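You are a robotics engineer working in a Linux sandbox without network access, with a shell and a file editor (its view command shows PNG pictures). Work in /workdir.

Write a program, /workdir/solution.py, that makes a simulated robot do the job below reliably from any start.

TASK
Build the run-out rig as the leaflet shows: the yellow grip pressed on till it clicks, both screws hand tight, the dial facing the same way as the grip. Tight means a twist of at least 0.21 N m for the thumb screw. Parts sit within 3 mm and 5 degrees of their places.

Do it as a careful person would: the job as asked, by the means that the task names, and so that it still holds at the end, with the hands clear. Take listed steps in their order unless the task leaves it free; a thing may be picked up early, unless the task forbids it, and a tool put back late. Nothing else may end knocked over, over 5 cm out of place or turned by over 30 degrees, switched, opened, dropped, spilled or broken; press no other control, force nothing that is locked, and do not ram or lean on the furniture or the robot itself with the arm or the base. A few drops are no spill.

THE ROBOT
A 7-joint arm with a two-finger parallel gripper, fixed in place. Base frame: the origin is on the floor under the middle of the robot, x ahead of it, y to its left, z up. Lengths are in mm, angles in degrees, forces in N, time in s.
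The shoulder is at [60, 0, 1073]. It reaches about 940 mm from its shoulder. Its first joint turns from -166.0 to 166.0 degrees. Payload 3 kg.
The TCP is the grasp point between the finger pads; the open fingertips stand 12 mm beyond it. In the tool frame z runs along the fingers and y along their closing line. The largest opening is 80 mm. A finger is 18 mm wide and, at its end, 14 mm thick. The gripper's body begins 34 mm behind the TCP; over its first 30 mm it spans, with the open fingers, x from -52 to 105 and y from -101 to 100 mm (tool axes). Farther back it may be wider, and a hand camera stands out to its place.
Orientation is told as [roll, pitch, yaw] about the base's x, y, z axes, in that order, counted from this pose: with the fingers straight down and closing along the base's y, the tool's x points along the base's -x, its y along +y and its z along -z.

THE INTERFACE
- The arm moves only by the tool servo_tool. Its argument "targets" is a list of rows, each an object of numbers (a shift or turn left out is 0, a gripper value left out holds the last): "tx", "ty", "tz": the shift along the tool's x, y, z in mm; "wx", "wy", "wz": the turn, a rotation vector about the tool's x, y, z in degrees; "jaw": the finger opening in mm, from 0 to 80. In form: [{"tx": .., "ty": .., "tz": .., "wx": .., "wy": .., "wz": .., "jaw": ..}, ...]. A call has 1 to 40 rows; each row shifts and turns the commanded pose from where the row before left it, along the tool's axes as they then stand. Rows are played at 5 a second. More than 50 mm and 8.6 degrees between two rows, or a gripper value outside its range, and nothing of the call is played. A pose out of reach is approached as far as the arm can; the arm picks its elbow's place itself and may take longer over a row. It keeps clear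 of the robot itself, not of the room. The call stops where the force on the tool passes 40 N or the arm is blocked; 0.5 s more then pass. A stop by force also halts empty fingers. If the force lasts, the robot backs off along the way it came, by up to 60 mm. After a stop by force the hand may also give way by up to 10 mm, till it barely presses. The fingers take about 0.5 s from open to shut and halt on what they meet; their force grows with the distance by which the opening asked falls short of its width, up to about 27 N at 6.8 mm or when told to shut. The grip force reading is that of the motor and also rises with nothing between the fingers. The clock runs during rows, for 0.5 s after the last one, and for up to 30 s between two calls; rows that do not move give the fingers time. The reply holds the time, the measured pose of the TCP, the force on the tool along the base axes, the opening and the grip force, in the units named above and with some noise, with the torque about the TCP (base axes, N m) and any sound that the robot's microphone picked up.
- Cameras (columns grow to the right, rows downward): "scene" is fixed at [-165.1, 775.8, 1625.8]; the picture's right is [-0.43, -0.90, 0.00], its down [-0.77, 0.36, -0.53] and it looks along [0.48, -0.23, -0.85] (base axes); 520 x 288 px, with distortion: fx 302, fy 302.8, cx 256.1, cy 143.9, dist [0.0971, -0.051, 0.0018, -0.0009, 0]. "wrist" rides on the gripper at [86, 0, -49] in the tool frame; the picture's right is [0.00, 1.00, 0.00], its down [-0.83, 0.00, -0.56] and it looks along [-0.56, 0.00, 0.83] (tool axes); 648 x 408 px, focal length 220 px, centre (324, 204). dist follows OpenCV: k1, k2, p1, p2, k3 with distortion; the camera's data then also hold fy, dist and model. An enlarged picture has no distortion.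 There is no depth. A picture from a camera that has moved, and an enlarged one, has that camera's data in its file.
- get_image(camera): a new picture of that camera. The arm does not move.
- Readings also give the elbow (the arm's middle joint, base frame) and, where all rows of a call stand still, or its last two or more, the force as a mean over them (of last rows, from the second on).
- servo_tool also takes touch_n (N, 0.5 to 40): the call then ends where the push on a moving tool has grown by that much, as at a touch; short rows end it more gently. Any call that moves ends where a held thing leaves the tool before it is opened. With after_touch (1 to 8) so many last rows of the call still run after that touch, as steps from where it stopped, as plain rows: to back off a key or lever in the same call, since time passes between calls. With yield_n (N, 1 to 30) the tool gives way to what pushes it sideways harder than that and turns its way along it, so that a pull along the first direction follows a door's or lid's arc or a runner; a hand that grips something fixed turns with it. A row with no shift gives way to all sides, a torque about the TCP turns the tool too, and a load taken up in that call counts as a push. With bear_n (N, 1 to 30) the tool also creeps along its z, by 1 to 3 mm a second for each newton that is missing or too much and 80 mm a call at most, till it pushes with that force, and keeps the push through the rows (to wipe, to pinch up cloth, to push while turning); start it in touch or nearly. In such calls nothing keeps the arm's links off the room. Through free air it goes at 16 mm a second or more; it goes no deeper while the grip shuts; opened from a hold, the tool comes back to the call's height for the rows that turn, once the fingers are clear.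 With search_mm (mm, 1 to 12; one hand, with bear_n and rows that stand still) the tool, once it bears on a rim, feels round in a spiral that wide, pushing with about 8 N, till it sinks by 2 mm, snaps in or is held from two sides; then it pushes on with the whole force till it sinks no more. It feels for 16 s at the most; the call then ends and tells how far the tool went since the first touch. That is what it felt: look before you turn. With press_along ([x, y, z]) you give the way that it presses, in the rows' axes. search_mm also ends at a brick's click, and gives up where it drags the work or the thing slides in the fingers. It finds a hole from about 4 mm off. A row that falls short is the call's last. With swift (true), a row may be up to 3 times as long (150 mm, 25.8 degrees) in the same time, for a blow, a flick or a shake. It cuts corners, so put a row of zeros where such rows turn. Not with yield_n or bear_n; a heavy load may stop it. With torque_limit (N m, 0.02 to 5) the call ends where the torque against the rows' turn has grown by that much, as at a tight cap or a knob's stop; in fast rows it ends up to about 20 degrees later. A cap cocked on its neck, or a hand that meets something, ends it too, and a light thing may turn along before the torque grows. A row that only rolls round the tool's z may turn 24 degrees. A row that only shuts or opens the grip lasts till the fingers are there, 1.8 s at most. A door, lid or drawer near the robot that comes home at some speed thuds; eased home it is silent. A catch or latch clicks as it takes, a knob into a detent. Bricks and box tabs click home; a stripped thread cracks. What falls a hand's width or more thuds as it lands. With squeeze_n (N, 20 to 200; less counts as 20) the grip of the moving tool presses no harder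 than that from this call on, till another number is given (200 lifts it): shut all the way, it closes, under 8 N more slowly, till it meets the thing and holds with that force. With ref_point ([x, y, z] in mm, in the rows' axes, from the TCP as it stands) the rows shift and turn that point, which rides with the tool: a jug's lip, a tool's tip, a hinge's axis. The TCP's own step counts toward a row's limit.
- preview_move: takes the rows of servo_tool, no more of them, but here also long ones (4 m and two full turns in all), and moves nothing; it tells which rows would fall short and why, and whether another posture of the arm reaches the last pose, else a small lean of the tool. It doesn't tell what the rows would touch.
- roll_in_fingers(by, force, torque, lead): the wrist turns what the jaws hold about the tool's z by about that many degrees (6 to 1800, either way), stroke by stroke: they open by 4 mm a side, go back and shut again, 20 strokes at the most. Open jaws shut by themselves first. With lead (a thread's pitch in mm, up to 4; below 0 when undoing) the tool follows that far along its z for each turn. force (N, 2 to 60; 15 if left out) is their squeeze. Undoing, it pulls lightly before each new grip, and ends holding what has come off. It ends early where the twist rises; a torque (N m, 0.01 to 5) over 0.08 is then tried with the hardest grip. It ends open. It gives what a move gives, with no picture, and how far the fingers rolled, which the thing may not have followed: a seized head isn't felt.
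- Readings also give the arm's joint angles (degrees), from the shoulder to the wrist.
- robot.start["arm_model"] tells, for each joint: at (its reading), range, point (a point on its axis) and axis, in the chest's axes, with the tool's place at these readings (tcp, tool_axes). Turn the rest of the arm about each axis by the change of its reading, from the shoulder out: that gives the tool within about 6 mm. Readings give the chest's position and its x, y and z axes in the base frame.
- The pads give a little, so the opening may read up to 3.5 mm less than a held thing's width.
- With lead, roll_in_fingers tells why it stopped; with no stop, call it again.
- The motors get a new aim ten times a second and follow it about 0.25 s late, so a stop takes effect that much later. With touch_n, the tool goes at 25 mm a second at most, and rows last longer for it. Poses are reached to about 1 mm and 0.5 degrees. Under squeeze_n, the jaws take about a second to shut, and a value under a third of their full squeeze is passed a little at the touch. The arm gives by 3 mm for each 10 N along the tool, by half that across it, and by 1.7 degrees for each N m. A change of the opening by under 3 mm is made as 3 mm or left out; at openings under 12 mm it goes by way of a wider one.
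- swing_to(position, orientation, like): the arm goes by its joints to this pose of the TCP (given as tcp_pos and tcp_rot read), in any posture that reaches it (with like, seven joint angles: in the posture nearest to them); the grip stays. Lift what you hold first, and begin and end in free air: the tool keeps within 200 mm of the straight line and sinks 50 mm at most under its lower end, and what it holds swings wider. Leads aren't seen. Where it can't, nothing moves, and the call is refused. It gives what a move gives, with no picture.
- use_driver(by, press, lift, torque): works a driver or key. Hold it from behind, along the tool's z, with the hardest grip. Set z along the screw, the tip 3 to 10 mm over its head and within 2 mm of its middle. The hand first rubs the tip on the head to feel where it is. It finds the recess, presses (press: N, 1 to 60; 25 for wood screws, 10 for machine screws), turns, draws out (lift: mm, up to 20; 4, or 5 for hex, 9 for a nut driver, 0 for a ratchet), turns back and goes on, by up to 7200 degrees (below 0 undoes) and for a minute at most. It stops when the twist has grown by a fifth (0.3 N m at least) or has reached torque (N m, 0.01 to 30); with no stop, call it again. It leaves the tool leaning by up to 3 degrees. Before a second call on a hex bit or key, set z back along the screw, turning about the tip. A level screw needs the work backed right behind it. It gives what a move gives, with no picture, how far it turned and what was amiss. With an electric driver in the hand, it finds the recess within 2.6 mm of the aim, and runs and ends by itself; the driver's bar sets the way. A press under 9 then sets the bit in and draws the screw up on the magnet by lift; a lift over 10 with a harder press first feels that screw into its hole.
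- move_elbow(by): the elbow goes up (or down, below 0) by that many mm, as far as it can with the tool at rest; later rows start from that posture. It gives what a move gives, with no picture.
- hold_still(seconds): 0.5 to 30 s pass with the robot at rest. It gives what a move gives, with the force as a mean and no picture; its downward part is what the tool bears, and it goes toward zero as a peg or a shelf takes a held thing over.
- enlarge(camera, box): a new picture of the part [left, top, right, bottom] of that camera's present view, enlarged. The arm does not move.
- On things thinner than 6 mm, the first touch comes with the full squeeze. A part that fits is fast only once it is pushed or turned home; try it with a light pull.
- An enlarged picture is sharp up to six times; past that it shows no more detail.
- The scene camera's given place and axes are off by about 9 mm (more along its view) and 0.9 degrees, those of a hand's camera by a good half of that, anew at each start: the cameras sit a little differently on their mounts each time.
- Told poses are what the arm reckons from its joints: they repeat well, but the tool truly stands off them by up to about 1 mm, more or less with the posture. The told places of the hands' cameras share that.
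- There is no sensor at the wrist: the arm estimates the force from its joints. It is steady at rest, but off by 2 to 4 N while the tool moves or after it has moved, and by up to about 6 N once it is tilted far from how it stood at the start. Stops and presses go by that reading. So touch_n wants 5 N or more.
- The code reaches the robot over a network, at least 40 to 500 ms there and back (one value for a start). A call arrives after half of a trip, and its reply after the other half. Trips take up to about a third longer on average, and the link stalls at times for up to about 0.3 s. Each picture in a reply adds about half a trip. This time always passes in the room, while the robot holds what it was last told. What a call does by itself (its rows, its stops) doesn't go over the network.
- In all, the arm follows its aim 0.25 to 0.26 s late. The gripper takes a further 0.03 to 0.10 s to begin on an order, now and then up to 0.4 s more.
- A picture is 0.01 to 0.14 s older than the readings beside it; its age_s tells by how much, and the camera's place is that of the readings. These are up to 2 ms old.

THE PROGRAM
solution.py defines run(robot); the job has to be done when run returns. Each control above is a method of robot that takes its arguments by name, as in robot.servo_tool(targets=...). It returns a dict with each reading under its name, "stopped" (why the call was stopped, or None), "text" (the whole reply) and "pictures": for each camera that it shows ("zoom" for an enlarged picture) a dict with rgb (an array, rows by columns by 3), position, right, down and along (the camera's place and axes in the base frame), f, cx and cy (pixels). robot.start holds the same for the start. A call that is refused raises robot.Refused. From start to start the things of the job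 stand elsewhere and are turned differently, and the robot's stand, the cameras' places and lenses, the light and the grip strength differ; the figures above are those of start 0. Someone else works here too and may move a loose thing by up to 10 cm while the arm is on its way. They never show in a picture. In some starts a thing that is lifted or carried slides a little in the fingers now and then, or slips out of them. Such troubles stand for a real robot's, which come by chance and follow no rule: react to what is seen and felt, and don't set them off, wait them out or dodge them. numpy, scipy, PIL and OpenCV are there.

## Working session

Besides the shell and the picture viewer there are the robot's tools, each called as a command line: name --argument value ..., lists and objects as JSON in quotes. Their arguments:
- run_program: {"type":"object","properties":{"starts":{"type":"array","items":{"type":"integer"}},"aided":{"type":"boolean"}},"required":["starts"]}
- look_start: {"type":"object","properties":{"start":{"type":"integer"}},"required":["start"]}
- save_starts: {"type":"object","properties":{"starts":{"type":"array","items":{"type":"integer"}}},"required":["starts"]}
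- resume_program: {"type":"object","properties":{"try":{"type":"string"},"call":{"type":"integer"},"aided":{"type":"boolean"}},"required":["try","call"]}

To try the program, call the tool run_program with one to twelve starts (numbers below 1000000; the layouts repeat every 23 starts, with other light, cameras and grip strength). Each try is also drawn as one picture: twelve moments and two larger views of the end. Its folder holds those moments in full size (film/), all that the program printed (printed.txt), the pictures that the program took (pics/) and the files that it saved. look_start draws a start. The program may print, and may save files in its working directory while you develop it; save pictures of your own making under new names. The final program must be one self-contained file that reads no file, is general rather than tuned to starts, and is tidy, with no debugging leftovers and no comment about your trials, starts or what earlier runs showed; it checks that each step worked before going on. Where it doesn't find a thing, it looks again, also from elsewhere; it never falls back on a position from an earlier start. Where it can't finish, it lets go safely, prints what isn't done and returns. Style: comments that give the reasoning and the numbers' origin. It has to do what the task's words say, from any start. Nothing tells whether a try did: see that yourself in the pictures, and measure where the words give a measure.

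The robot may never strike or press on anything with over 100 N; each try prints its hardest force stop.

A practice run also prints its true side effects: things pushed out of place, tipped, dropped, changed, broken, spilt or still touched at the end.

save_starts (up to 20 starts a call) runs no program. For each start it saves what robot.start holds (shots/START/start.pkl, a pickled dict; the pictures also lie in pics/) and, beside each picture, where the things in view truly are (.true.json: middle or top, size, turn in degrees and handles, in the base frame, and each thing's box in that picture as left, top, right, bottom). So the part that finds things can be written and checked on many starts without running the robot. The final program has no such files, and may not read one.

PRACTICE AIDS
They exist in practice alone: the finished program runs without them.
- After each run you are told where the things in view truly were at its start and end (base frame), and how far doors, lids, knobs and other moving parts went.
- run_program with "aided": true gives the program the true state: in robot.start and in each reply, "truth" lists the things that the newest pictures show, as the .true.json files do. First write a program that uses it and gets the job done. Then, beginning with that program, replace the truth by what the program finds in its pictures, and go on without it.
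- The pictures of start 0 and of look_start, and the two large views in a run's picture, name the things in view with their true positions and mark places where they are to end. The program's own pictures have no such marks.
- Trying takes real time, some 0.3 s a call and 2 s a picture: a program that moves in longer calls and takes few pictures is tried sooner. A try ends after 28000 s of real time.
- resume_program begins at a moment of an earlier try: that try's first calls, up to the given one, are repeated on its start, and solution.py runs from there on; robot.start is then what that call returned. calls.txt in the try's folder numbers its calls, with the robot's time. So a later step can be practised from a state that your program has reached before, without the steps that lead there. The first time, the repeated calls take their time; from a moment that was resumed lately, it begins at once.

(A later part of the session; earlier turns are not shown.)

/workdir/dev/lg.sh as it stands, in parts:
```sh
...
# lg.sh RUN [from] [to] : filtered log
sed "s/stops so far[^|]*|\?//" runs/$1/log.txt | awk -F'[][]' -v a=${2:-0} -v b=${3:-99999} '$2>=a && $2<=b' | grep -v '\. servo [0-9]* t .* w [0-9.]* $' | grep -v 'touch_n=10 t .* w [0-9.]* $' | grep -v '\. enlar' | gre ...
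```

run_program --starts '[77,78,81,82]'

```text
start 77: the program ran to its end; ended at 1195 s after 479 calls; force stops 0; side effects: none; picture: runs/035_start77/film.png
truly, at the start (base frame, mm): rig base middle [368.0, 431.0, 754.0], turned 63.0 degrees; vee block middle [87.0, 527.0, 756.0], turned 123.0 degrees; vee block middle [391.0, 619.0, 756.0], turned -41.0 degrees; end stop middle [141.0, 637.0, 759.0], turned -10.0 degrees; test bar middle [161.0, 731.0, 818.0], turned -23.0 degrees; bridge pillar middle [44.0, 782.0, 769.0], turned 41.0 degrees; bridge pillar middle [180.0, 418.0, 769.0], turned -147.0 degrees; gauge bridge middle [499.0, 214.0, 746.0], turned -75.0 degrees; brass bush middle [59.0, 476.0, 751.0], turned -44.0 degrees; dial gauge middle [672.0, 252.0, 750.0], turned -165.0 degrees; turning grip middle [172.0, 577.0, 749.0], turned 22.0 degrees; thumb screw middle [294.0, 280.0, 749.0], turned -92.0 degrees; thumb screw middle [620.0, 394.0, 749.0], turned 114.0 degrees; pillar block middle [231.0, 702.0, 755.0], turned -23.0 degrees; leaflet middle [526.0, 710.0, 873.0], turned -36.0 degrees
truly, at the end (base frame, mm): rig base middle [367.0, 431.0, 754.0], turned 63.0 degrees; vee block middle [404.0, 412.0, 776.0], turned 63.0 degrees; vee block middle [340.0, 445.0, 776.0], turned -117.0 degrees; end stop middle [313.0, 459.0, 779.0], turned 63.0 degrees; test bar middle [386.0, 422.0, 786.0], turned -117.0 degrees; bridge pillar middle [347.0, 380.0, 783.0], turned -149.0 degrees; bridge pillar middle [397.0, 477.0, 783.0], turned 172.0 degrees; gauge bridge middle [372.0, 428.0, 812.0], turned -117.0 degrees; brass bush middle [372.0, 429.0, 818.0], turned -69.0 degrees; dial gauge middle [372.0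, 429.0, 846.0], turned 63.0 degrees; turning grip middle [447.0, 390.0, 786.0], turned 63.0 degrees; thumb screw middle [397.0, 477.0, 793.0], turned 140.0 degrees; thumb screw middle [346.0, 380.0, 793.0], turned 56.0 degrees; dial block middle [567.0, 288.0, 761.0], turned -70.0 degrees; leaflet middle [526.0, 710.0, 873.0], turned -36.0 degrees; pillar block middle [231.0, 702.0, 755.0], turned -23.0 degrees
The rig is built.

start 78: the program ran to its end; ended at 1565 s after 638 calls; force stops 0; side effects: none; picture: runs/035_start78/film.png
truly, at the start (base frame, mm): rig base middle [444.0, 554.0, 754.0], turned 31.0 degrees; vee block middle [78.0, 685.0, 756.0], turned -25.0 degrees; vee block middle [140.0, 522.0, 756.0], turned 80.0 degrees; end stop middle [191.0, 560.0, 759.0], turned 155.0 degrees; test bar middle [192.0, 735.0, 818.0], turned -28.0 degrees; bridge pillar middle [265.0, 432.0, 769.0], turned -80.0 degrees; bridge pillar middle [322.0, 475.0, 749.0], turned -161.0 degrees; gauge bridge middle [357.0, 377.0, 746.0], turned 120.0 degrees; brass bush middle [411.0, 711.0, 751.0], turned 179.0 degrees; dial gauge middle [505.0, 301.0, 750.0], turned -126.0 degrees; turning grip middle [-48.0, 683.0, 749.0], turned -6.0 degrees; thumb screw middle [453.0, 198.0, 749.0], turned 85.0 degrees; thumb screw middle [695.0, 375.0, 749.0], turned -56.0 degrees; pillar block middle [258.0, 700.0, 755.0], turned -28.0 degrees
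truly, at the end (base frame, mm): rig base middle [443.0, 554.0, 754.0], turned 31.0 degrees; vee block middle [465.0, 519.0, 776.0], turned 31.0 degrees; vee block middle [428.0, 581.0, 776.0], turned -149.0 degrees; test bar middle [455.0, 535.0, 786.0], turned -149.0 degrees; bridge pillar middle [399.0, 521.0, 783.0], turned -124.0 degrees; bridge pillar middle [493.0, 578.0, 783.0], turned 68.0 degrees; gauge bridge middle [446.0, 550.0, 812.0], turned -149.0 degrees; brass bush middle [446.0, 549.0, 818.0], turned -21.0 degrees; dial gauge middle [446.0, 549.0, 846.0], turned 31.0 degrees; turning grip middle [490.0, 476.0, 786.0], turned -149.0 degrees; thumb screw middle [399.0, 521.0, 793.0], turned -44.0 degrees; thumb screw middle [493.0, 578.0, 793.0], turned 89.0 degrees; dial block middle [602.0, 369.0, 761.0], turned -45.0 degrees
Setback in fitting the front vee block: the vee block has shifted in the fingers.
Setback in fitting the first pillar: the pillar has slipped out of the fingers.
Setback in fitting the second screw: the thumb screw has slipped out of the fingers.
The rig is built.

start 81: the program ran to its end; ended at 2004 s after 883 calls; force stops 0; side effects: none; picture: runs/035_start81/film.png
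truly, at the start (base frame, mm): rig base middle [350.0, 463.0, 754.0], turned -156.0 degrees; vee block middle [135.0, 851.0, 756.0], turned -158.0 degrees; vee block middle [25.0, 621.0, 756.0], turned -160.0 degrees; end stop middle [159.0, 587.0, 759.0], turned 139.0 degrees; test bar middle [210.0, 798.0, 818.0], turned -51.0 degrees; bridge pillar middle [142.0, 524.0, 769.0], turned 53.0 degrees; bridge pillar middle [388.0, 610.0, 769.0], turned -7.0 degrees; gauge bridge middle [683.0, 432.0, 746.0], turned -48.0 degrees; brass bush middle [211.0, 687.0, 751.0], turned 100.0 degrees; dial gauge middle [437.0, 234.0, 750.0], turned -82.0 degrees; turning grip middle [82.0, 553.0, 749.0], turned 70.0 degrees; thumb screw middle [498.0, 560.0, 749.0], turned 39.0 degrees; thumb screw middle [546.0, 516.0, 749.0], turned 170.0 degrees
truly, at the end (base frame, mm): rig base middle [350.0, 463.0, 754.0], turned -156.0 degrees; vee block middle [333.0, 501.0, 776.0], turned -156.0 degrees; vee block middle [363.0, 434.0, 776.0], turned -156.0 degrees; end stop middle [374.0, 407.0, 779.0], turned -156.0 degrees; test bar middle [341.0, 482.0, 786.0], turned -156.0 degrees; bridge pillar middle [298.0, 445.0, 783.0], turned 53.0 degrees; bridge pillar middle [398.0, 490.0, 783.0], turned 113.0 degrees; gauge bridge middle [348.0, 467.0, 812.0], turned 24.0 degrees; brass bush middle [348.0, 467.0, 818.0], turned 2.0 degrees; dial gauge middle [348.0, 467.0, 846.0], turned -157.0 degrees; turning grip middle [313.0, 546.0, 786.0], turned -156.0 degrees; thumb screw middle [398.0, 490.0, 793.0], turned 133.0 degrees; thumb screw middle [298.0, 445.0, 793.0], turned 124.0 degrees; pillar block middle [258.0, 739.0, 755.0], turned -51.0 degrees; leaflet middle [581.0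, 762.0, 873.0], turned -40.0 degrees; dial block middle [638.0, 334.0, 761.0], turned -45.0 degrees
Setback in fitting the grip: the grip does not click.
Setback in fitting the grip: the grip does not click.
The rig is built.

start 82: the program ran to its end; ended at 1011 s after 450 calls; force stops 0; side effects: none; picture: runs/035_start82/film.png
truly, at the start (base frame, mm): rig base middle [428.0, 250.0, 754.0], turned 0.0 degrees; vee block middle [392.0, 463.0, 756.0], turned 165.0 degrees; vee block middle [465.0, 427.0, 756.0], turned 86.0 degrees; end stop middle [345.0, 566.0, 759.0], turned 73.0 degrees; test bar middle [540.0, 566.0, 818.0], turned -91.0 degrees; bridge pillar middle [448.0, 531.0, 769.0], turned 8.0 degrees; bridge pillar middle [624.0, 548.0, 769.0], turned 124.0 degrees; gauge bridge middle [415.0, -26.0, 746.0], turned -169.0 degrees; brass bush middle [534.0, 647.0, 751.0], turned 78.0 degrees; dial gauge middle [637.0, 178.0, 750.0], turned -51.0 degrees; turning grip middle [634.0, 454.0, 749.0], turned -55.0 degrees; thumb screw middle [298.0, 69.0, 749.0], turned -168.0 degrees; thumb screw middle [571.0, -148.0, 749.0], turned 179.0 degrees; pillar block middle [539.0, 491.0, 755.0], turned -91.0 degrees
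truly, at the end (base frame, mm): rig base middle [428.0, 251.0, 754.0], turned 0.0 degrees; vee block middle [428.0, 210.0, 776.0], turned 180.0 degrees; vee block middle [428.0, 282.0, 776.0], turned 180.0 degrees; end stop middle [429.0, 312.0, 779.0], turned 0.0 degrees; test bar middle [428.0, 229.0, 786.0], turned 0.0 degrees; bridge pillar middle [484.0, 246.0, 783.0], turned -109.0 degrees; bridge pillar middle [373.0, 246.0, 783.0], turned -72.0 degrees; gauge bridge middle [428.0, 246.0, 812.0], turned -180.0 degrees; brass bush middle [428.0, 245.0, 818.0], turned -159.0 degrees; dial gauge middle [428.0, 246.0, 846.0], turned 0.0 degrees; turning grip middle [428.0, 160.0, 786.0], turned 180.0 degrees; thumb screw middle [483.0, 245.0, 793.0], turned 131.0 degrees; thumb screw middle [373.0, 246.0, 793.0], turned 90.0 degrees; dial block middle [537.0, -15.0, 761.0], turned -90.0 degrees; leaflet middle [800.0, 198.0, 873.0], turned -92.0 degrees
The rig is built.
```

```bash
cd /workdir; grep -n "=====\|SETBACK" runs/035_start81/log.txt | head -60
```

```text
1:[0] ===== finding the parts
39:[29] ===== fitting the rear vee block
71:[53] ===== fitting the front vee block
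127:[99] ===== fitting the end stop
158:[123] ===== fitting the test bar
195:[153] ===== fitting the grip
367:[290] SETBACK the grip does not click
390:[312] SETBACK the end stop is not in its seat
400:[321] SETBACK the test bar is not in its seat
421:[350] ===== fitting the grip
506:[426] SETBACK the grip does not click
528:[454] ===== fitting the end stop
612:[523] ===== fitting the test bar
646:[550] ===== fitting the grip
697:[595] ===== checking the end stop
702:[598] ===== laying the bar at its stop
707:[601] ===== fitting the first pillar
738:[625] ===== fitting the second pillar
769:[649] ===== fitting the bridge
800:[673] ===== fitting the first screw
876:[739] ===== fitting the second screw
911:[767] ===== tightening the first screw
935:[787] ===== tightening the second screw
959:[807] ===== fitting the bush
991:[832] ===== fitting the dial
1024:[858] ===== turning the dial to the front
1047:[877] ===== making sure that the bar is still at its stop
```

View /workdir/runs/035_start81/film.png

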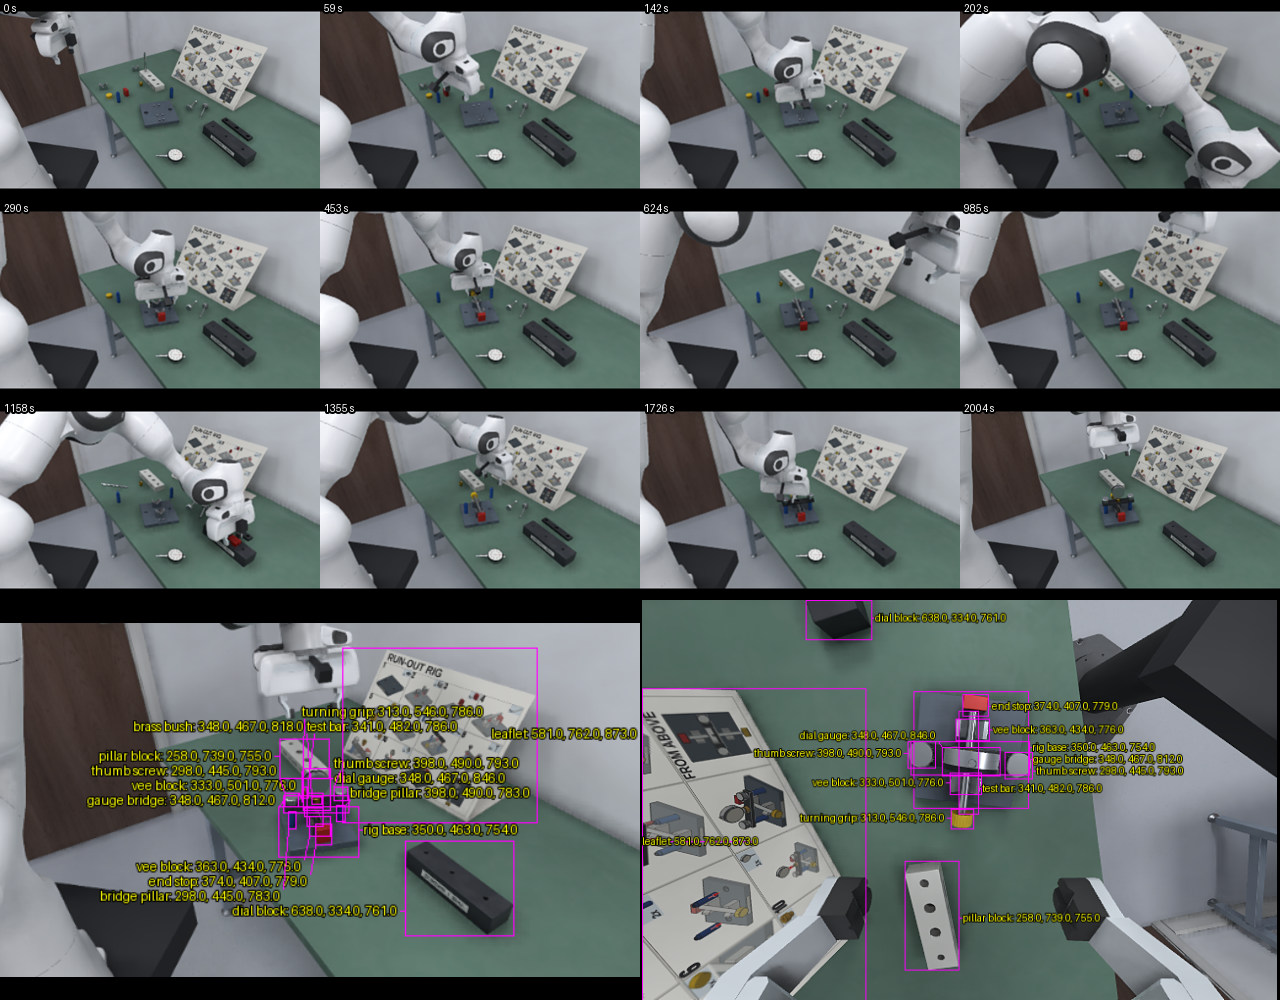

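```bash
cd /workdir; sed "s/stops so far[^|]*|\?//" runs/035_start81/log.txt | sed -n '158,367p' | grep -v 'enlar' | cut -c1-170
```

```text
[123] ===== fitting the test bar
[123]   next_carry test bar test bar cost 0.4 final True w 12 rel 30.0 tilts 0 0 goal [370.5 417.4 787. ] cpu 0.4
[124]       . servo 1 t 290.1 p [373.6, 407.8, 852.7] F [-1.1, -0.2, -0.5] w 79.7 
[125]       . servo 17 t 294.3 p [635.0, 102.9, 824.2] F [0.1, 0.5, -0.8] w 79.7 
[127]       . servo 16 t 299.8 p [636.0, 7.1, 887.0] F [-0.3, 1.2, -0.6] w 79.7 
[126]   confirm test bar merit 0.96 pf 0.40 n 246 [-2.8 -2.   0.1] [1.  0.2 0. ]
[128]   confirm test bar merit 1.29 pf 0.72 n 249 [-0.9 -1.7  0. ] [ 1.   0.2 -0. ]
[129]       . servo 16 t 307.3 p [633.7, 101.3, 821.7] F [-1.3, -1.6, 1.5] w 79.7 
[130]       . servo 1 t 308.7 p [633.7, 101.2, 821.8] F [-1.2, -1.5, 1.3] w 29.9 
[131]       . servo 4 touch_n=10 t 310.4 p [634.7, 101.8, 797.5] F [-0.6, 1.4, 1.3] w 29.9 
[132]       . servo 2 touch_n=10 t 311.6 p [633.1, 102.0, 784.8] F [-0.4, 0.2, 1.5] w 29.9 
[133]       . servo 2 touch_n=10 t 312.8 p [634.2, 100.9, 774.6] F [-1.1, 0.1, 0.9] w 29.9 
[133]   home_in miss [-0.  -0.5 -0.3] q [ 38.  39. -26. 117.  32.  32. -22.] cpu 0.0
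[134]       . servo 5 touch_n=8 t 314.5 p [634.6, 101.1, 753.2] F [-0.7, 0.1, 1.4] w 29.9 
[135]       . servo 1 t 315.6 p [634.6, 101.2, 753.0] F [-0.5, 0.4, 1.4] w 11.5 
[135]   grip w 11.5 of 12 gap 9.0 [-0.3 -0.3 -1.   0.   0.2 -0. ] cpu 0.0
[136]       . servo 5 t 317.3 p [634.7, 100.8, 788.2] F [-1.2, 0.1, -1.9] w 11.5 
[137]       . servo 34 t 324.9 p [344.0, 476.8, 843.4] F [0.1, -2.2, -0.2] w 11.5 
[138]   measure held test bar pf 0.68 n 179 col 0.84 [ 1.   0.1  1.  -0.1 -1.2  0.3]
[139]   measure  base pf 0.80 n 339 col 0.84 [ 0.4 -0.2  0.4 -0.   0.  -0. ]
[140]       . servo 3 touch_n=10 t 327.5 p [344.1, 477.1, 826.4] F [-1.2, -1.0, 0.2] w 11.5 
[141]       . servo 1 touch_n=10 t 328.4 p [344.0, 477.9, 823.2] F [-1.0, -1.1, 0.0] w 11.5 
[142]       . servo 1 touch_n=10 t 329.3 p [344.1, 477.1, 820.7] F [-1.2, -0.7, 0.3] w 11.5 
[143]       . servo 1 touch_n=10 t 330.2 p [343.9, 476.9, 817.9] F [-1.1, -0.7, 0.4] w 11.5 
[144]       . servo 1 touch_n=10 t 331.1 p [343.7, 477.0, 816.1] F [-1.1, -0.3, 0.6] w 11.5 
[144]   home_in miss [-0.2 -0.3  0. ] q [ 67.  26.  -7. 125.   5.  30. -58.] cpu 0.0
[145]       . servo 12 touch_n=10 t 334.3 p [343.0, 477.0, 799.5] F [-0.3, -0.6, 0.4] w 11.5 
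[146]       . servo 4 touch_n=10 t 335.8 p [344.1, 477.1, 794.7] F [-0.4, -0.3, 1.8] w 11.5 
[146]   slide_in True gap -0.7 [ 0.1 -0.2 -0.7] cpu 0.0
[147]       . servo 1 t 336.9 p [342.9, 477.1, 793.6] F [-1.3, -0.2, 0.6] w 30.5 
[148]       . servo 6 t 338.9 p [343.2, 476.6, 863.2] F [-0.5, -1.2, 0.5] w 30.5 
[149]       . servo 1 t 340.2 p [343.1, 476.5, 863.7] F [-0.5, -1.2, 1.0] w 79.5 
[150]   measure  test bar pf 0.36 n 238 col 0.73 [ 0.8  0.6 -0.2  0.   0.  -0.1]
[151]       . servo 16 t 344.8 p [424.2, 499.8, 910.1] F [-0.7, -0.7, -0.5] w 79.5 
[152]   measure  base pf 0.78 n 386 col 0.54 [-0.1  0.2 -0.2  0.  -0.   0. ]
[153]   measure  test bar pf 0.65 n 214 col 0.87 [-0.1  0.6 -0.2  0.2 -0.   0.8]
[153] SAVED t04 real 657 cpu 104
[153] ===== fitting the grip
[153]   next_carry grip grip cost 4.9 final False w 30 rel 48.0 tilts 45 45 goal [651.5 320.  799.2] cpu 6.4
[154]       . servo 1 t 353.3 p [424.1, 499.7, 910.1] F [-0.8, -0.7, -0.6] w 79.5 
[155]       . servo 24 t 358.9 p [79.7, 553.7, 825.0] F [1.2, -0.8, 0.1] w 79.5 
[156]   confirm grip merit 1.25 pf 0.70 n 145 [ 0.9  0.9 -0. ] [ 0. -0.  1.]
[157]       . servo 1 t 361.4 p [79.9, 553.7, 824.9] F [1.1, -0.8, 0.1] w 47.5 
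[158]       . servo 4 touch_n=10 t 363.3 p [80.9, 554.5, 800.6] F [0.0, -0.1, 0.2] w 47.5 
[159]       . servo 2 touch_n=10 t 364.5 p [81.4, 555.6, 787.6] F [-0.9, -0.2, 0.9] w 47.5 
[160]       . servo 2 touch_n=10 t 365.7 p [81.4, 555.5, 778.4] F [-0.6, 0.1, 0.6] w 47.5 
[160]   home_in miss [-0.2 -0.6  0.3] q [ 96.  54.  -7.  81.  -3.  90. -11.] cpu 0.0
[161]       . servo 5 touch_n=8 t 367.4 p [81.0, 555.8, 756.2] F [0.6, -0.2, 0.4] w 47.5 
[162]       . servo 1 t 369.0 p [81.1, 555.7, 756.1] F [0.5, -0.2, 0.5] w 29.3 
[162]   grip w 29.3 of 30 gap 9.0 [ 0.7  0.5 -0.2 -0.1  0.  -0.3] cpu 0.0
[163]       . servo 5 t 370.7 p [81.3, 556.3, 792.0] F [-1.1, -0.4, -1.1] w 29.3 
[164]       . servo 40 t 379.6 p [596.8, 384.0, 840.1] F [-0.2, -0.5, 2.8] w 29.3 
[165]       . servo 8 t 381.9 p [662.5, 307.5, 840.4] F [-1.5, 0.6, 2.4] w 29.3 
[166]   measure held grip pf 0.82 n 120 col 0.00 [-1.   0.1  0.1  0.   0.6  0. ]
[167]       . servo 7 touch_n=8 t 384.5 p [663.3, 307.7, 807.6] F [-0.9, -1.3, 2.7] w 29.3 
[168]       . servo 7 touch_n=6 t 386.7 p [663.1, 307.7, 799.7] F [-1.2, -1.0, 4.8] w 29.3 
[169]       . servo 1 t 387.8 p [663.2, 307.7, 798.5] F [-0.6, -1.2, 3.2] w 48.3 
[170]       . servo 6 t 389.7 p [662.9, 307.2, 869.0] F [-0.8, -0.3, 0.9] w 48.3 
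[171]       . servo 1 t 390.9 p [663.0, 307.3, 868.9] F [-0.7, -0.4, 1.0] w 80.0 
[171]   next_carry grip grip cost 0.0 final True w 30 rel 48.0 tilts 0 0 goal [317.9 537.4 787. ] cpu 1.1
[172]       . servo 1 t 393.0 p [663.0, 307.3, 869.0] F [-0.9, -0.3, 0.9] w 80.0 
[173]       . servo 29 t 399.6 p [657.9, 313.0, 868.5] F [0.6, -0.4, 1.4] w 80.0 
[175]       . servo 17 t 405.0 p [592.5, 248.6, 938.4] F [0.3, 0.4, 0.0] w 80.0 
[174]   confirm grip merit 1.01 pf 0.70 n 147 [2.6 3.7 0.4] [-0.7  0.7 -0. ]
[176]   confirm grip merit 0.84 pf 0.35 n 120 [ 3.1  3.  -0.3] [-0.7  0.7 -0. ]
[177]       . servo 16 t 412.2 p [660.6, 316.4, 868.6] F [-1.7, -1.6, 1.0] w 80.0 
[178]       . servo 1 t 413.3 p [660.5, 316.5, 868.8] F [-1.7, -1.4, 0.9] w 48.0 
[179]       . servo 4 touch_n=10 t 415.1 p [660.3, 317.0, 844.0] F [0.0, -0.1, 1.7] w 48.0 
[180]       . servo 2 touch_n=10 t 416.3 p [661.2, 316.5, 830.7] F [-1.3, -0.6, 1.1] w 48.0 
[181]       . servo 2 touch_n=10 t 417.5 p [661.2, 316.4, 821.4] F [-1.2, -0.3, 0.8] w 48.0 
[181]   home_in miss [ 0.3 -0.3  0.6] q [  37.   42.  -10.   95.    9.   45. -116.] cpu 0.0
[182]       . servo 5 touch_n=8 t 419.2 p [660.8, 317.3, 798.5] F [-1.5, -0.8, 0.7] w 48.0 
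[183]       . servo 1 t 420.8 p [660.7, 317.3, 798.6] F [-1.5, -0.6, 0.8] w 29.2 
[183]   grip w 29.2 of 30 gap 9.0 [-0.6 -0.3  0.1 -0.1  0.2 -0. ] cpu 0.0
[184]       . servo 5 t 422.5 p [660.5, 316.9, 834.4] F [-0.2, -0.5, -0.1] w 29.2 
[185]       . servo 35 t 430.4 p [302.6, 571.7, 804.6] F [-1.5, -0.3, 1.3] w 29.2 
[186]   measure held grip pf 0.48 n 161 col 0.70 [ 0.7 -0.1  1.2  0.  -1.5 -0. ]
[188]   measure held grip pf 0.51 n 161 col 0.70 [-1.3 -0.   0.4 -0.  -0.7  0. ]
[189]   measure  base pf 0.79 n 76 col 0.33 [-0.1  0.2  0.1 -0.  -0.   0.1]
[190]       . servo 3 touch_n=10 t 434.4 p [302.2, 571.9, 787.7] F [-1.4, -0.9, 1.3] w 29.2 
[191]       . servo 1 touch_n=10 t 435.3 p [303.5, 569.9, 787.7] F [-1.3, -0.4, 0.6] w 29.2 
[192]       . servo 1 touch_n=10 t 436.2 p [303.9, 567.3, 788.6] F [-1.0, -0.5, 0.0] w 29.2 
[193]       . servo 1 touch_n=10 t 437.1 p [305.7, 566.1, 787.8] F [-1.2, -0.6, 0.1] w 29.2 
[194]       . servo 1 touch_n=10 t 438.1 p [304.5, 564.8, 788.0] F [-0.7, -1.1, 0.2] w 29.2 
[194]   home_in miss [-1.1  0.2 -0.2] q [ 77.  37. -11. 111.   9.  34. -52.] cpu 0.0
[195]       . servo 4 t 439.6 p [307.5, 562.3, 788.4] F [-1.1, -1.0, 0.8] w 29.2 
[196]       . servo 4 t 441.1 p [307.7, 559.8, 788.3] F [-1.0, 0.6, 1.1] w 29.2 
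[197]       . servo 3 t 442.5 p [308.4, 557.9, 788.4] F [-2.6, 3.6, 0.6] w 29.2 
[198]       . servo 3 t 443.8 p [308.4, 557.0, 789.2] F [-4.4, 7.6, 0.2] w 29.2 
[198]       . lag [-4.1  1.  -0.2  0.3 -0.2 -0.1] q [ 77.  36. -10. 112.   9.  33. -53.]
[198]   press_on False gap 11.6 [-5.1 10.4  0.9] cpu 0.0
[199]       . servo 4 t 445.3 p [302.9, 571.7, 788.6] F [-0.8, -1.8, -0.7] w 29.2 
[200]   measure held grip pf 0.50 n 140 col 0.69 [ 0.1 -0.  -0.   0.  -1.  -0. ]
[202]   measure held grip pf 0.48 n 140 col 0.70 [ 0.5 -0.1 -0.2  0.   0.8 -0. ]
[203]       . servo 1 touch_n=10 t 448.2 p [302.5, 572.3, 788.6] F [-0.5, -1.7, -0.6] w 29.2 
[204]       . servo 1 touch_n=10 t 449.1 p [302.9, 569.5, 789.8] F [-0.8, -0.4, -0.7] w 29.2 
[205]       . servo 1 touch_n=10 t 450.1 p [305.0, 567.5, 789.7] F [-0.4, -0.6, -0.1] w 29.2 
[206]       . servo 1 touch_n=10 t 451.0 p [304.7, 565.7, 789.5] F [-1.1, 0.2, -0.1] w 29.2 
[207]       . servo 1 touch_n=10 t 451.9 p [304.9, 564.4, 789.6] F [-1.4, 0.5, -0.1] w 29.2 
[207]   home_in miss [-0.6 -0.3 -0. ] q [ 79.  38. -12. 110.   9.  35. -52.] cpu 0.0
[208]       . servo 3 t 453.3 p [307.0, 562.6, 789.5] F [-2.2, 0.6, 0.7] w 29.2 
[209]       . servo 4 t 454.8 p [308.4, 559.6, 790.2] F [-1.7, 0.1, 1.2] w 29.2 
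[210]       . servo 4 t 456.3 p [308.3, 558.3, 789.9] F [-2.2, 2.5, 1.1] w 29.2 
[211]       . servo 4 t 457.8 p [308.8, 556.9, 790.3] F [-4.1, 7.4, 0.5] w 29.2 
[211]       . lag [-3.2  0.5 -0.3 -0.1 -0.2 -0.2] q [ 78.  37. -12. 112.   9.  34. -53.]
[211]   press_on False gap 11.3 [-4.7 10.3  0.7] cpu 0.0
[212]       . servo 4 t 459.4 p [302.0, 571.8, 789.3] F [-0.1, -1.6, 1.2] w 29.1 
[213]   measure held grip pf 0.48 n 146 col 0.71 [ 0.2  0.1 -0.1 -0.  -0.4  0.1]
[215]   measure held grip pf 0.45 n 167 col 0.70 [-0.  0. -0.  0. -0.  0.]
[216]       . servo 1 touch_n=10 t 462.4 p [302.1, 572.0, 786.4] F [-0.8, -1.1, 1.1] w 29.1 
[217]       . servo 1 touch_n=10 t 463.3 p [303.7, 570.1, 786.7] F [-1.2, -0.3, 0.8] w 29.1 
[218]       . servo 1 touch_n=10 t 464.2 p [304.0, 567.9, 786.2] F [-0.9, 0.7, 0.4] w 29.1 
[219]       . servo 1 touch_n=10 t 465.1 p [305.3, 566.3, 786.3] F [-0.7, 0.2, 0.7] w 29.1 
[220]       . servo 1 touch_n=10 t 466.1 p [305.3, 564.9, 786.7] F [-1.0, 0.3, 0.9] w 29.1 
[220]   home_in miss [-0.2 -0.  -0. ] q [ 78.  38. -12. 110.   9.  35. -52.] cpu 0.0
[221]       . servo 3 t 467.4 p [306.7, 562.9, 786.5] F [-1.3, -0.3, 0.8] w 29.2 
[222]       . servo 3 t 468.8 p [308.1, 559.5, 787.0] F [-1.3, 0.4, 0.6] w 29.2 
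[223]       . servo 4 t 470.3 p [308.0, 557.6, 787.1] F [-2.3, 3.5, 0.6] w 29.2 
[224]       . servo 3 t 471.6 p [308.7, 557.0, 787.7] F [-4.3, 7.1, 0.0] w 29.2 
[224]       . lag [-3.5  0.3 -0.5  0.  -0.1 -0.2] q [ 78.  37. -12. 111.   8.  34. -53.]
[224]   press_on False gap 11.2 [-4.8 10.2  1. ] cpu 0.0
[225]       . servo 4 t 473.1 p [302.4, 571.9, 787.3] F [0.4, -0.6, 0.4] w 29.2 
[226]   measure held grip pf 0.49 n 137 col 0.68 [-0. -0.  0. -0. -0.  0.]
[228]   measure held grip pf 0.49 n 139 col 0.68 [-0.5 -0.   0.2 -0.  -0.9  0. ]
[229]       . servo 1 touch_n=10 t 476.0 p [301.3, 571.7, 787.2] F [0.3, -0.6, 0.2] w 29.1 
[230]       . servo 1 touch_n=10 t 476.9 p [301.7, 569.1, 788.1] F [-0.5, 0.5, 0.2] w 29.1 
[231]       . servo 1 touch_n=10 t 477.8 p [303.2, 567.5, 787.8] F [-1.3, 0.9, -0.2] w 29.1 
[232]       . servo 1 touch_n=10 t 478.8 p [303.5, 565.2, 787.8] F [-1.0, 1.2, 0.3] w 29.1 
[233]       . servo 1 touch_n=10 t 479.7 p [304.6, 564.7, 788.7] F [-0.9, 1.1, -0.3] w 29.1 
[233]   home_in miss [0.2 0.3 0.6] q [ 78.  38. -11. 110.   8.  36. -52.] cpu 0.0
[234]       . servo 3 t 481.0 p [305.2, 561.7, 787.7] F [-0.8, 1.2, 0.3] w 29.1 
[235]       . servo 4 t 482.6 p [306.6, 558.9, 787.5] F [-1.0, 0.1, 0.1] w 29.1 
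[236]       . servo 4 t 484.1 p [307.2, 557.4, 788.1] F [-2.1, 2.9, -0.4] w 29.1 
[237]       . servo 4 t 485.6 p [307.3, 556.5, 789.2] F [-3.7, 6.5, -1.2] w 29.1 
[237]       . lag [-3.5  0.6 -0.7  0.1 -0.1 -0.2] q [ 78.  37. -11. 112.   8.  34. -52.]
[238]       . servo 4 t 487.2 p [307.7, 555.3, 788.8] F [-5.8, 9.9, -1.0] w 29.1 
[238]       . lag [-5.2  0.7 -0.4  0.2 -0.2 -0.3] q [ 77.  37. -11. 112.   8.  34. -52.]
[238]   press_on False gap 10.1 [-4.6  9.   0.7] cpu 0.0
[239]       . servo 5 t 488.9 p [301.5, 571.4, 787.1] F [-0.9, -1.9, 0.2] w 29.1 
[240]   measure held grip pf 0.46 n 137 col 0.68 [ 0.  -0.1 -0.   0.   0.  -0.1]
[242]   measure held grip pf 0.44 n 152 col 0.68 [-0.1  0.   0.   0.   0.1  0. ]
[243]       . servo 1 touch_n=10 t 491.7 p [303.2, 572.8, 785.8] F [-1.3, -1.2, 0.1] w 29.1 
[244]       . servo 1 touch_n=10 t 492.7 p [305.0, 570.1, 787.5] F [-0.9, 0.1, -0.1] w 29.1 
[245]       . servo 1 touch_n=10 t 493.6 p [305.0, 568.2, 788.6] F [-0.8, 0.6, -0.7] w 29.1 
[246]       . servo 1 touch_n=10 t 494.5 p [305.8, 566.8, 788.3] F [-0.9, 0.3, -0.7] w 29.1 
[247]       . servo 1 touch_n=10 t 495.5 p [306.4, 565.5, 788.1] F [-1.1, 0.1, -0.2] w 29.1 
[247]   home_in miss [-0.3  0.1  0. ] q [ 79.  38. -12. 109.   9.  36. -52.] cpu 0.0
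[248]       . servo 3 t 496.8 p [308.2, 562.7, 788.0] F [-1.4, 0.0, 0.1] w 29.1 
[249]       . servo 4 t 498.3 p [309.3, 559.8, 787.7] F [-0.8, -0.5, 0.4] w 29.1 
[250]       . servo 3 t 499.6 p [310.1, 558.3, 787.5] F [-2.3, 1.9, -0.1] w 29.1 
[251]       . servo 3 t 501.0 p [310.4, 557.3, 788.0] F [-3.3, 4.9, -0.4] w 29.1 
[251]       . lag [-3.1  0.2  1.1  0.  -0.  -0.1] q [ 78.  37. -12. 111.   9.  35. -53.]
[252]       . servo 4 t 502.5 p [310.6, 555.7, 788.4] F [-3.9, 7.9, -0.4] w 29.1 
[252]       . lag [-4.5  0.7  0.7  0.1 -0.1 -0.2] q [ 78.  37. -12. 111.   9.  34. -53.]
[252]   press_on False gap 9.3 [-4.   8.4  0.3] cpu 0.0
[253]       . servo 5 t 504.2 p [303.4, 573.0, 786.5] F [0.3, -1.2, 0.4] w 29.1 
[254]   measure held grip pf 0.50 n 137 col 0.68 [-0.1  0.   0.1  0.   0.  -0. ]
[256]   measure held grip pf 0.49 n 137 col 0.68 [-0.4 -0.1  0.2  0.  -0.  -0. ]
[257]       . servo 1 touch_n=10 t 507.1 p [302.4, 572.8, 788.5] F [0.0, -1.5, -0.1] w 29.1 
[258]       . servo 1 touch_n=10 t 508.1 p [302.9, 569.5, 790.4] F [-0.5, 0.2, -0.6] w 29.1 
[259]       . servo 1 touch_n=10 t 509.0 p [304.1, 567.6, 790.2] F [-0.9, -0.4, -0.5] w 29.1 
[260]       . servo 1 touch_n=10 t 509.9 p [305.5, 566.0, 791.5] F [-1.1, -0.2, -0.5] w 29.1 
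[261]       . servo 1 touch_n=10 t 510.8 p [305.6, 565.2, 791.1] F [-0.8, -0.2, -0.2] w 29.1 
[261]   home_in miss [0.1 0.4 0.2] q [ 78.  38. -12. 110.   8.  36. -52.] cpu 0.0
[262]       . servo 3 t 512.2 p [306.6, 561.7, 790.9] F [-0.7, -0.4, 0.4] w 29.1 
[263]       . servo 4 t 513.7 p [307.7, 559.6, 790.5] F [-0.5, -0.8, -0.2] w 29.1 
[264]       . servo 4 t 515.2 p [308.6, 557.1, 790.3] F [-1.2, 0.7, -0.6] w 29.1 
[265]       . servo 3 t 516.6 p [309.0, 556.0, 790.7] F [-2.2, 4.4, -1.5] w 29.1 
[266]       . servo 4 t 518.1 p [309.8, 554.4, 791.0] F [-3.6, 7.2, -1.4] w 29.1 
[266]       . lag [-3.9  0.   1.5  0.1 -0.1 -0.3] q [ 78.  36. -12. 112.   8.  34. -53.]
[266]   press_on False gap 8.5 [-3.6  7.7  0. ] cpu 0.0
[267]       . servo 5 t 519.8 p [302.0, 572.2, 789.6] F [0.3, -2.0, 0.0] w 29.1 
[267]       . lag [-0.6  0.   3.1  0.   0.2 -0.1] q [ 78.  38. -11. 108.   8.  36. -51.]
[268]   measure held grip pf 0.46 n 153 col 0.70 [-0.1 -0.   0.   0.   0.  -0.1]
[270]   measure held grip pf 0.47 n 153 col 0.70 [-0.5 -0.   0.2  0.  -0.1 -0. ]
[271]       . servo 1 touch_n=10 t 522.8 p [302.0, 572.0, 782.3] F [-0.4, -1.3, 1.7] w 29.1 
[271]       . lag [-0.2  0.3  3.1  0.   0.1 -0.1] q [ 78.  39. -11. 108.   8.  36. -51.]
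[272]       . servo 1 touch_n=10 t 523.7 p [303.4, 570.3, 784.9] F [-0.2, -1.0, 0.7] w 29.1 
[273]       . servo 1 touch_n=10 t 524.6 p [303.6, 567.6, 784.4] F [-0.9, 0.0, 0.8] w 29.1 
[273]       . lag [-0.8  0.6  3.1  0.   0.1 -0.1] q [ 78.  38. -11. 109.   8.  35. -51.]
[274]       . servo 1 touch_n=10 t 525.6 p [305.1, 566.0, 785.6] F [-0.7, -0.3, 0.2] w 29.1 
[275]       . servo 1 touch_n=10 t 526.5 p [305.5, 565.0, 785.3] F [-0.7, -0.2, 0.4] w 29.1 
[275]   home_in miss [-0.   0.3 -0.1] q [ 78.  38. -11. 110.   8.  35. -51.] cpu 0.0
[276]       . servo 3 t 527.9 p [307.0, 562.4, 785.3] F [-0.7, 0.3, 0.6] w 29.1 
[277]       . servo 3 t 529.2 p [308.3, 559.3, 785.0] F [-0.4, -0.4, 0.2] w 29.1 
[278]       . servo 4 t 530.7 p [309.8, 556.5, 784.7] F [-1.3, -0.4, -0.2] w 29.1 
[278]       . lag [-0.3 -0.3  3.3  0.   0.1 -0.1] q [ 78.  38. -12. 111.   9.  34. -53.]
[279]       . servo 4 t 532.2 p [309.4, 554.9, 785.0] F [-1.8, 2.9, -0.4] w 29.1 
[280]       . servo 4 t 533.8 p [311.0, 552.6, 785.1] F [-1.5, 2.0, -0.3] w 29.1 
[281]       . servo 3 t 535.1 p [313.4, 548.0, 784.6] F [-1.3, 0.8, 0.2] w 29.1 
[281]       . lag [-0.1 -0.2  3.4  0.   0.1 -0.1] q [ 78.  37. -12. 112.   9.  34. -53.]
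[282]       . servo 3 t 536.4 p [313.5, 546.6, 784.7] F [-1.1, 1.0, -0.4] w 29.1 
[282]       . lag [-0.8  0.3  3.3  0.   0.1 -0.1] q [ 78.  37. -12. 113.   9.  34. -54.]
[283]       . servo 2 t 537.6 p [313.7, 545.7, 784.5] F [-1.1, 0.9, -0.3] w 29.1 
[283]       . lag [-0.9  0.4  3.5  0.   0.1 -0.1] q [ 78.  37. -12. 113.   9.  34. -54.]
[284]       . servo 2 t 538.7 p [315.0, 545.0, 784.5] F [-1.3, 0.8, -0.2] w 29.1 
[284]       . lag [-0.7 -0.5  3.5  0.   0.1 -0.1] q [ 78.  37. -12. 113.   9.  34. -54.]
[285]       . servo 2 t 539.8 p [315.2, 543.9, 784.2] F [-1.4, 0.8, -0.3] w 29.1 
[285]       . lag [-0.7 -0.2  3.8  0.   0.1 -0.1] q [ 78.  37. -12. 113.   9.  33. -54.]
[286]       . servo 2 t 540.9 p [315.1, 543.0, 784.4] F [-1.0, 0.7, -0.1] w 29.1 
[286]       . lag [-0.9  0.2  3.6  0.   0.1 -0.1] q [ 78.  36. -12. 113.   9.  33. -54.]
[287]       . servo 2 t 542.0 p [315.6, 542.0, 784.2] F [-0.8, 1.0, -0.4] w 29.1 
[287]       . lag [-0.8  0.2  3.8  0.   0.1 -0.1] q [ 77.  36. -12. 113.   9.  33. -54.]
[288]       . servo 2 t 543.2 p [315.7, 541.2, 784.1] F [-0.9, 1.3, -0.7] w 29.1 
[288]       . lag [-1.   0.4  3.9  0.   0.1 -0.1] q [ 77.  36. -12. 114.   9.  33. -54.]
[289]       . servo 2 t 544.3 p [317.0, 540.3, 784.3] F [-0.7, 1.1, -0.3] w 29.1 
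[289]       . lag [-0.6 -0.4  3.7  0.   0.1 -0.1] q [ 77.  36. -12. 114.   9.  33. -54.]
[290]       . servo 7 t 546.5 p [302.0, 572.8, 784.7] F [-0.7, -1.1, 0.0] w 29.1 
[290]       . lag [-1.6  0.3  3.2  0.   0.2 -0.2] q [ 79.  39. -11. 108.   8.  36. -51.]
[290] SETBACK the grip does not click
```

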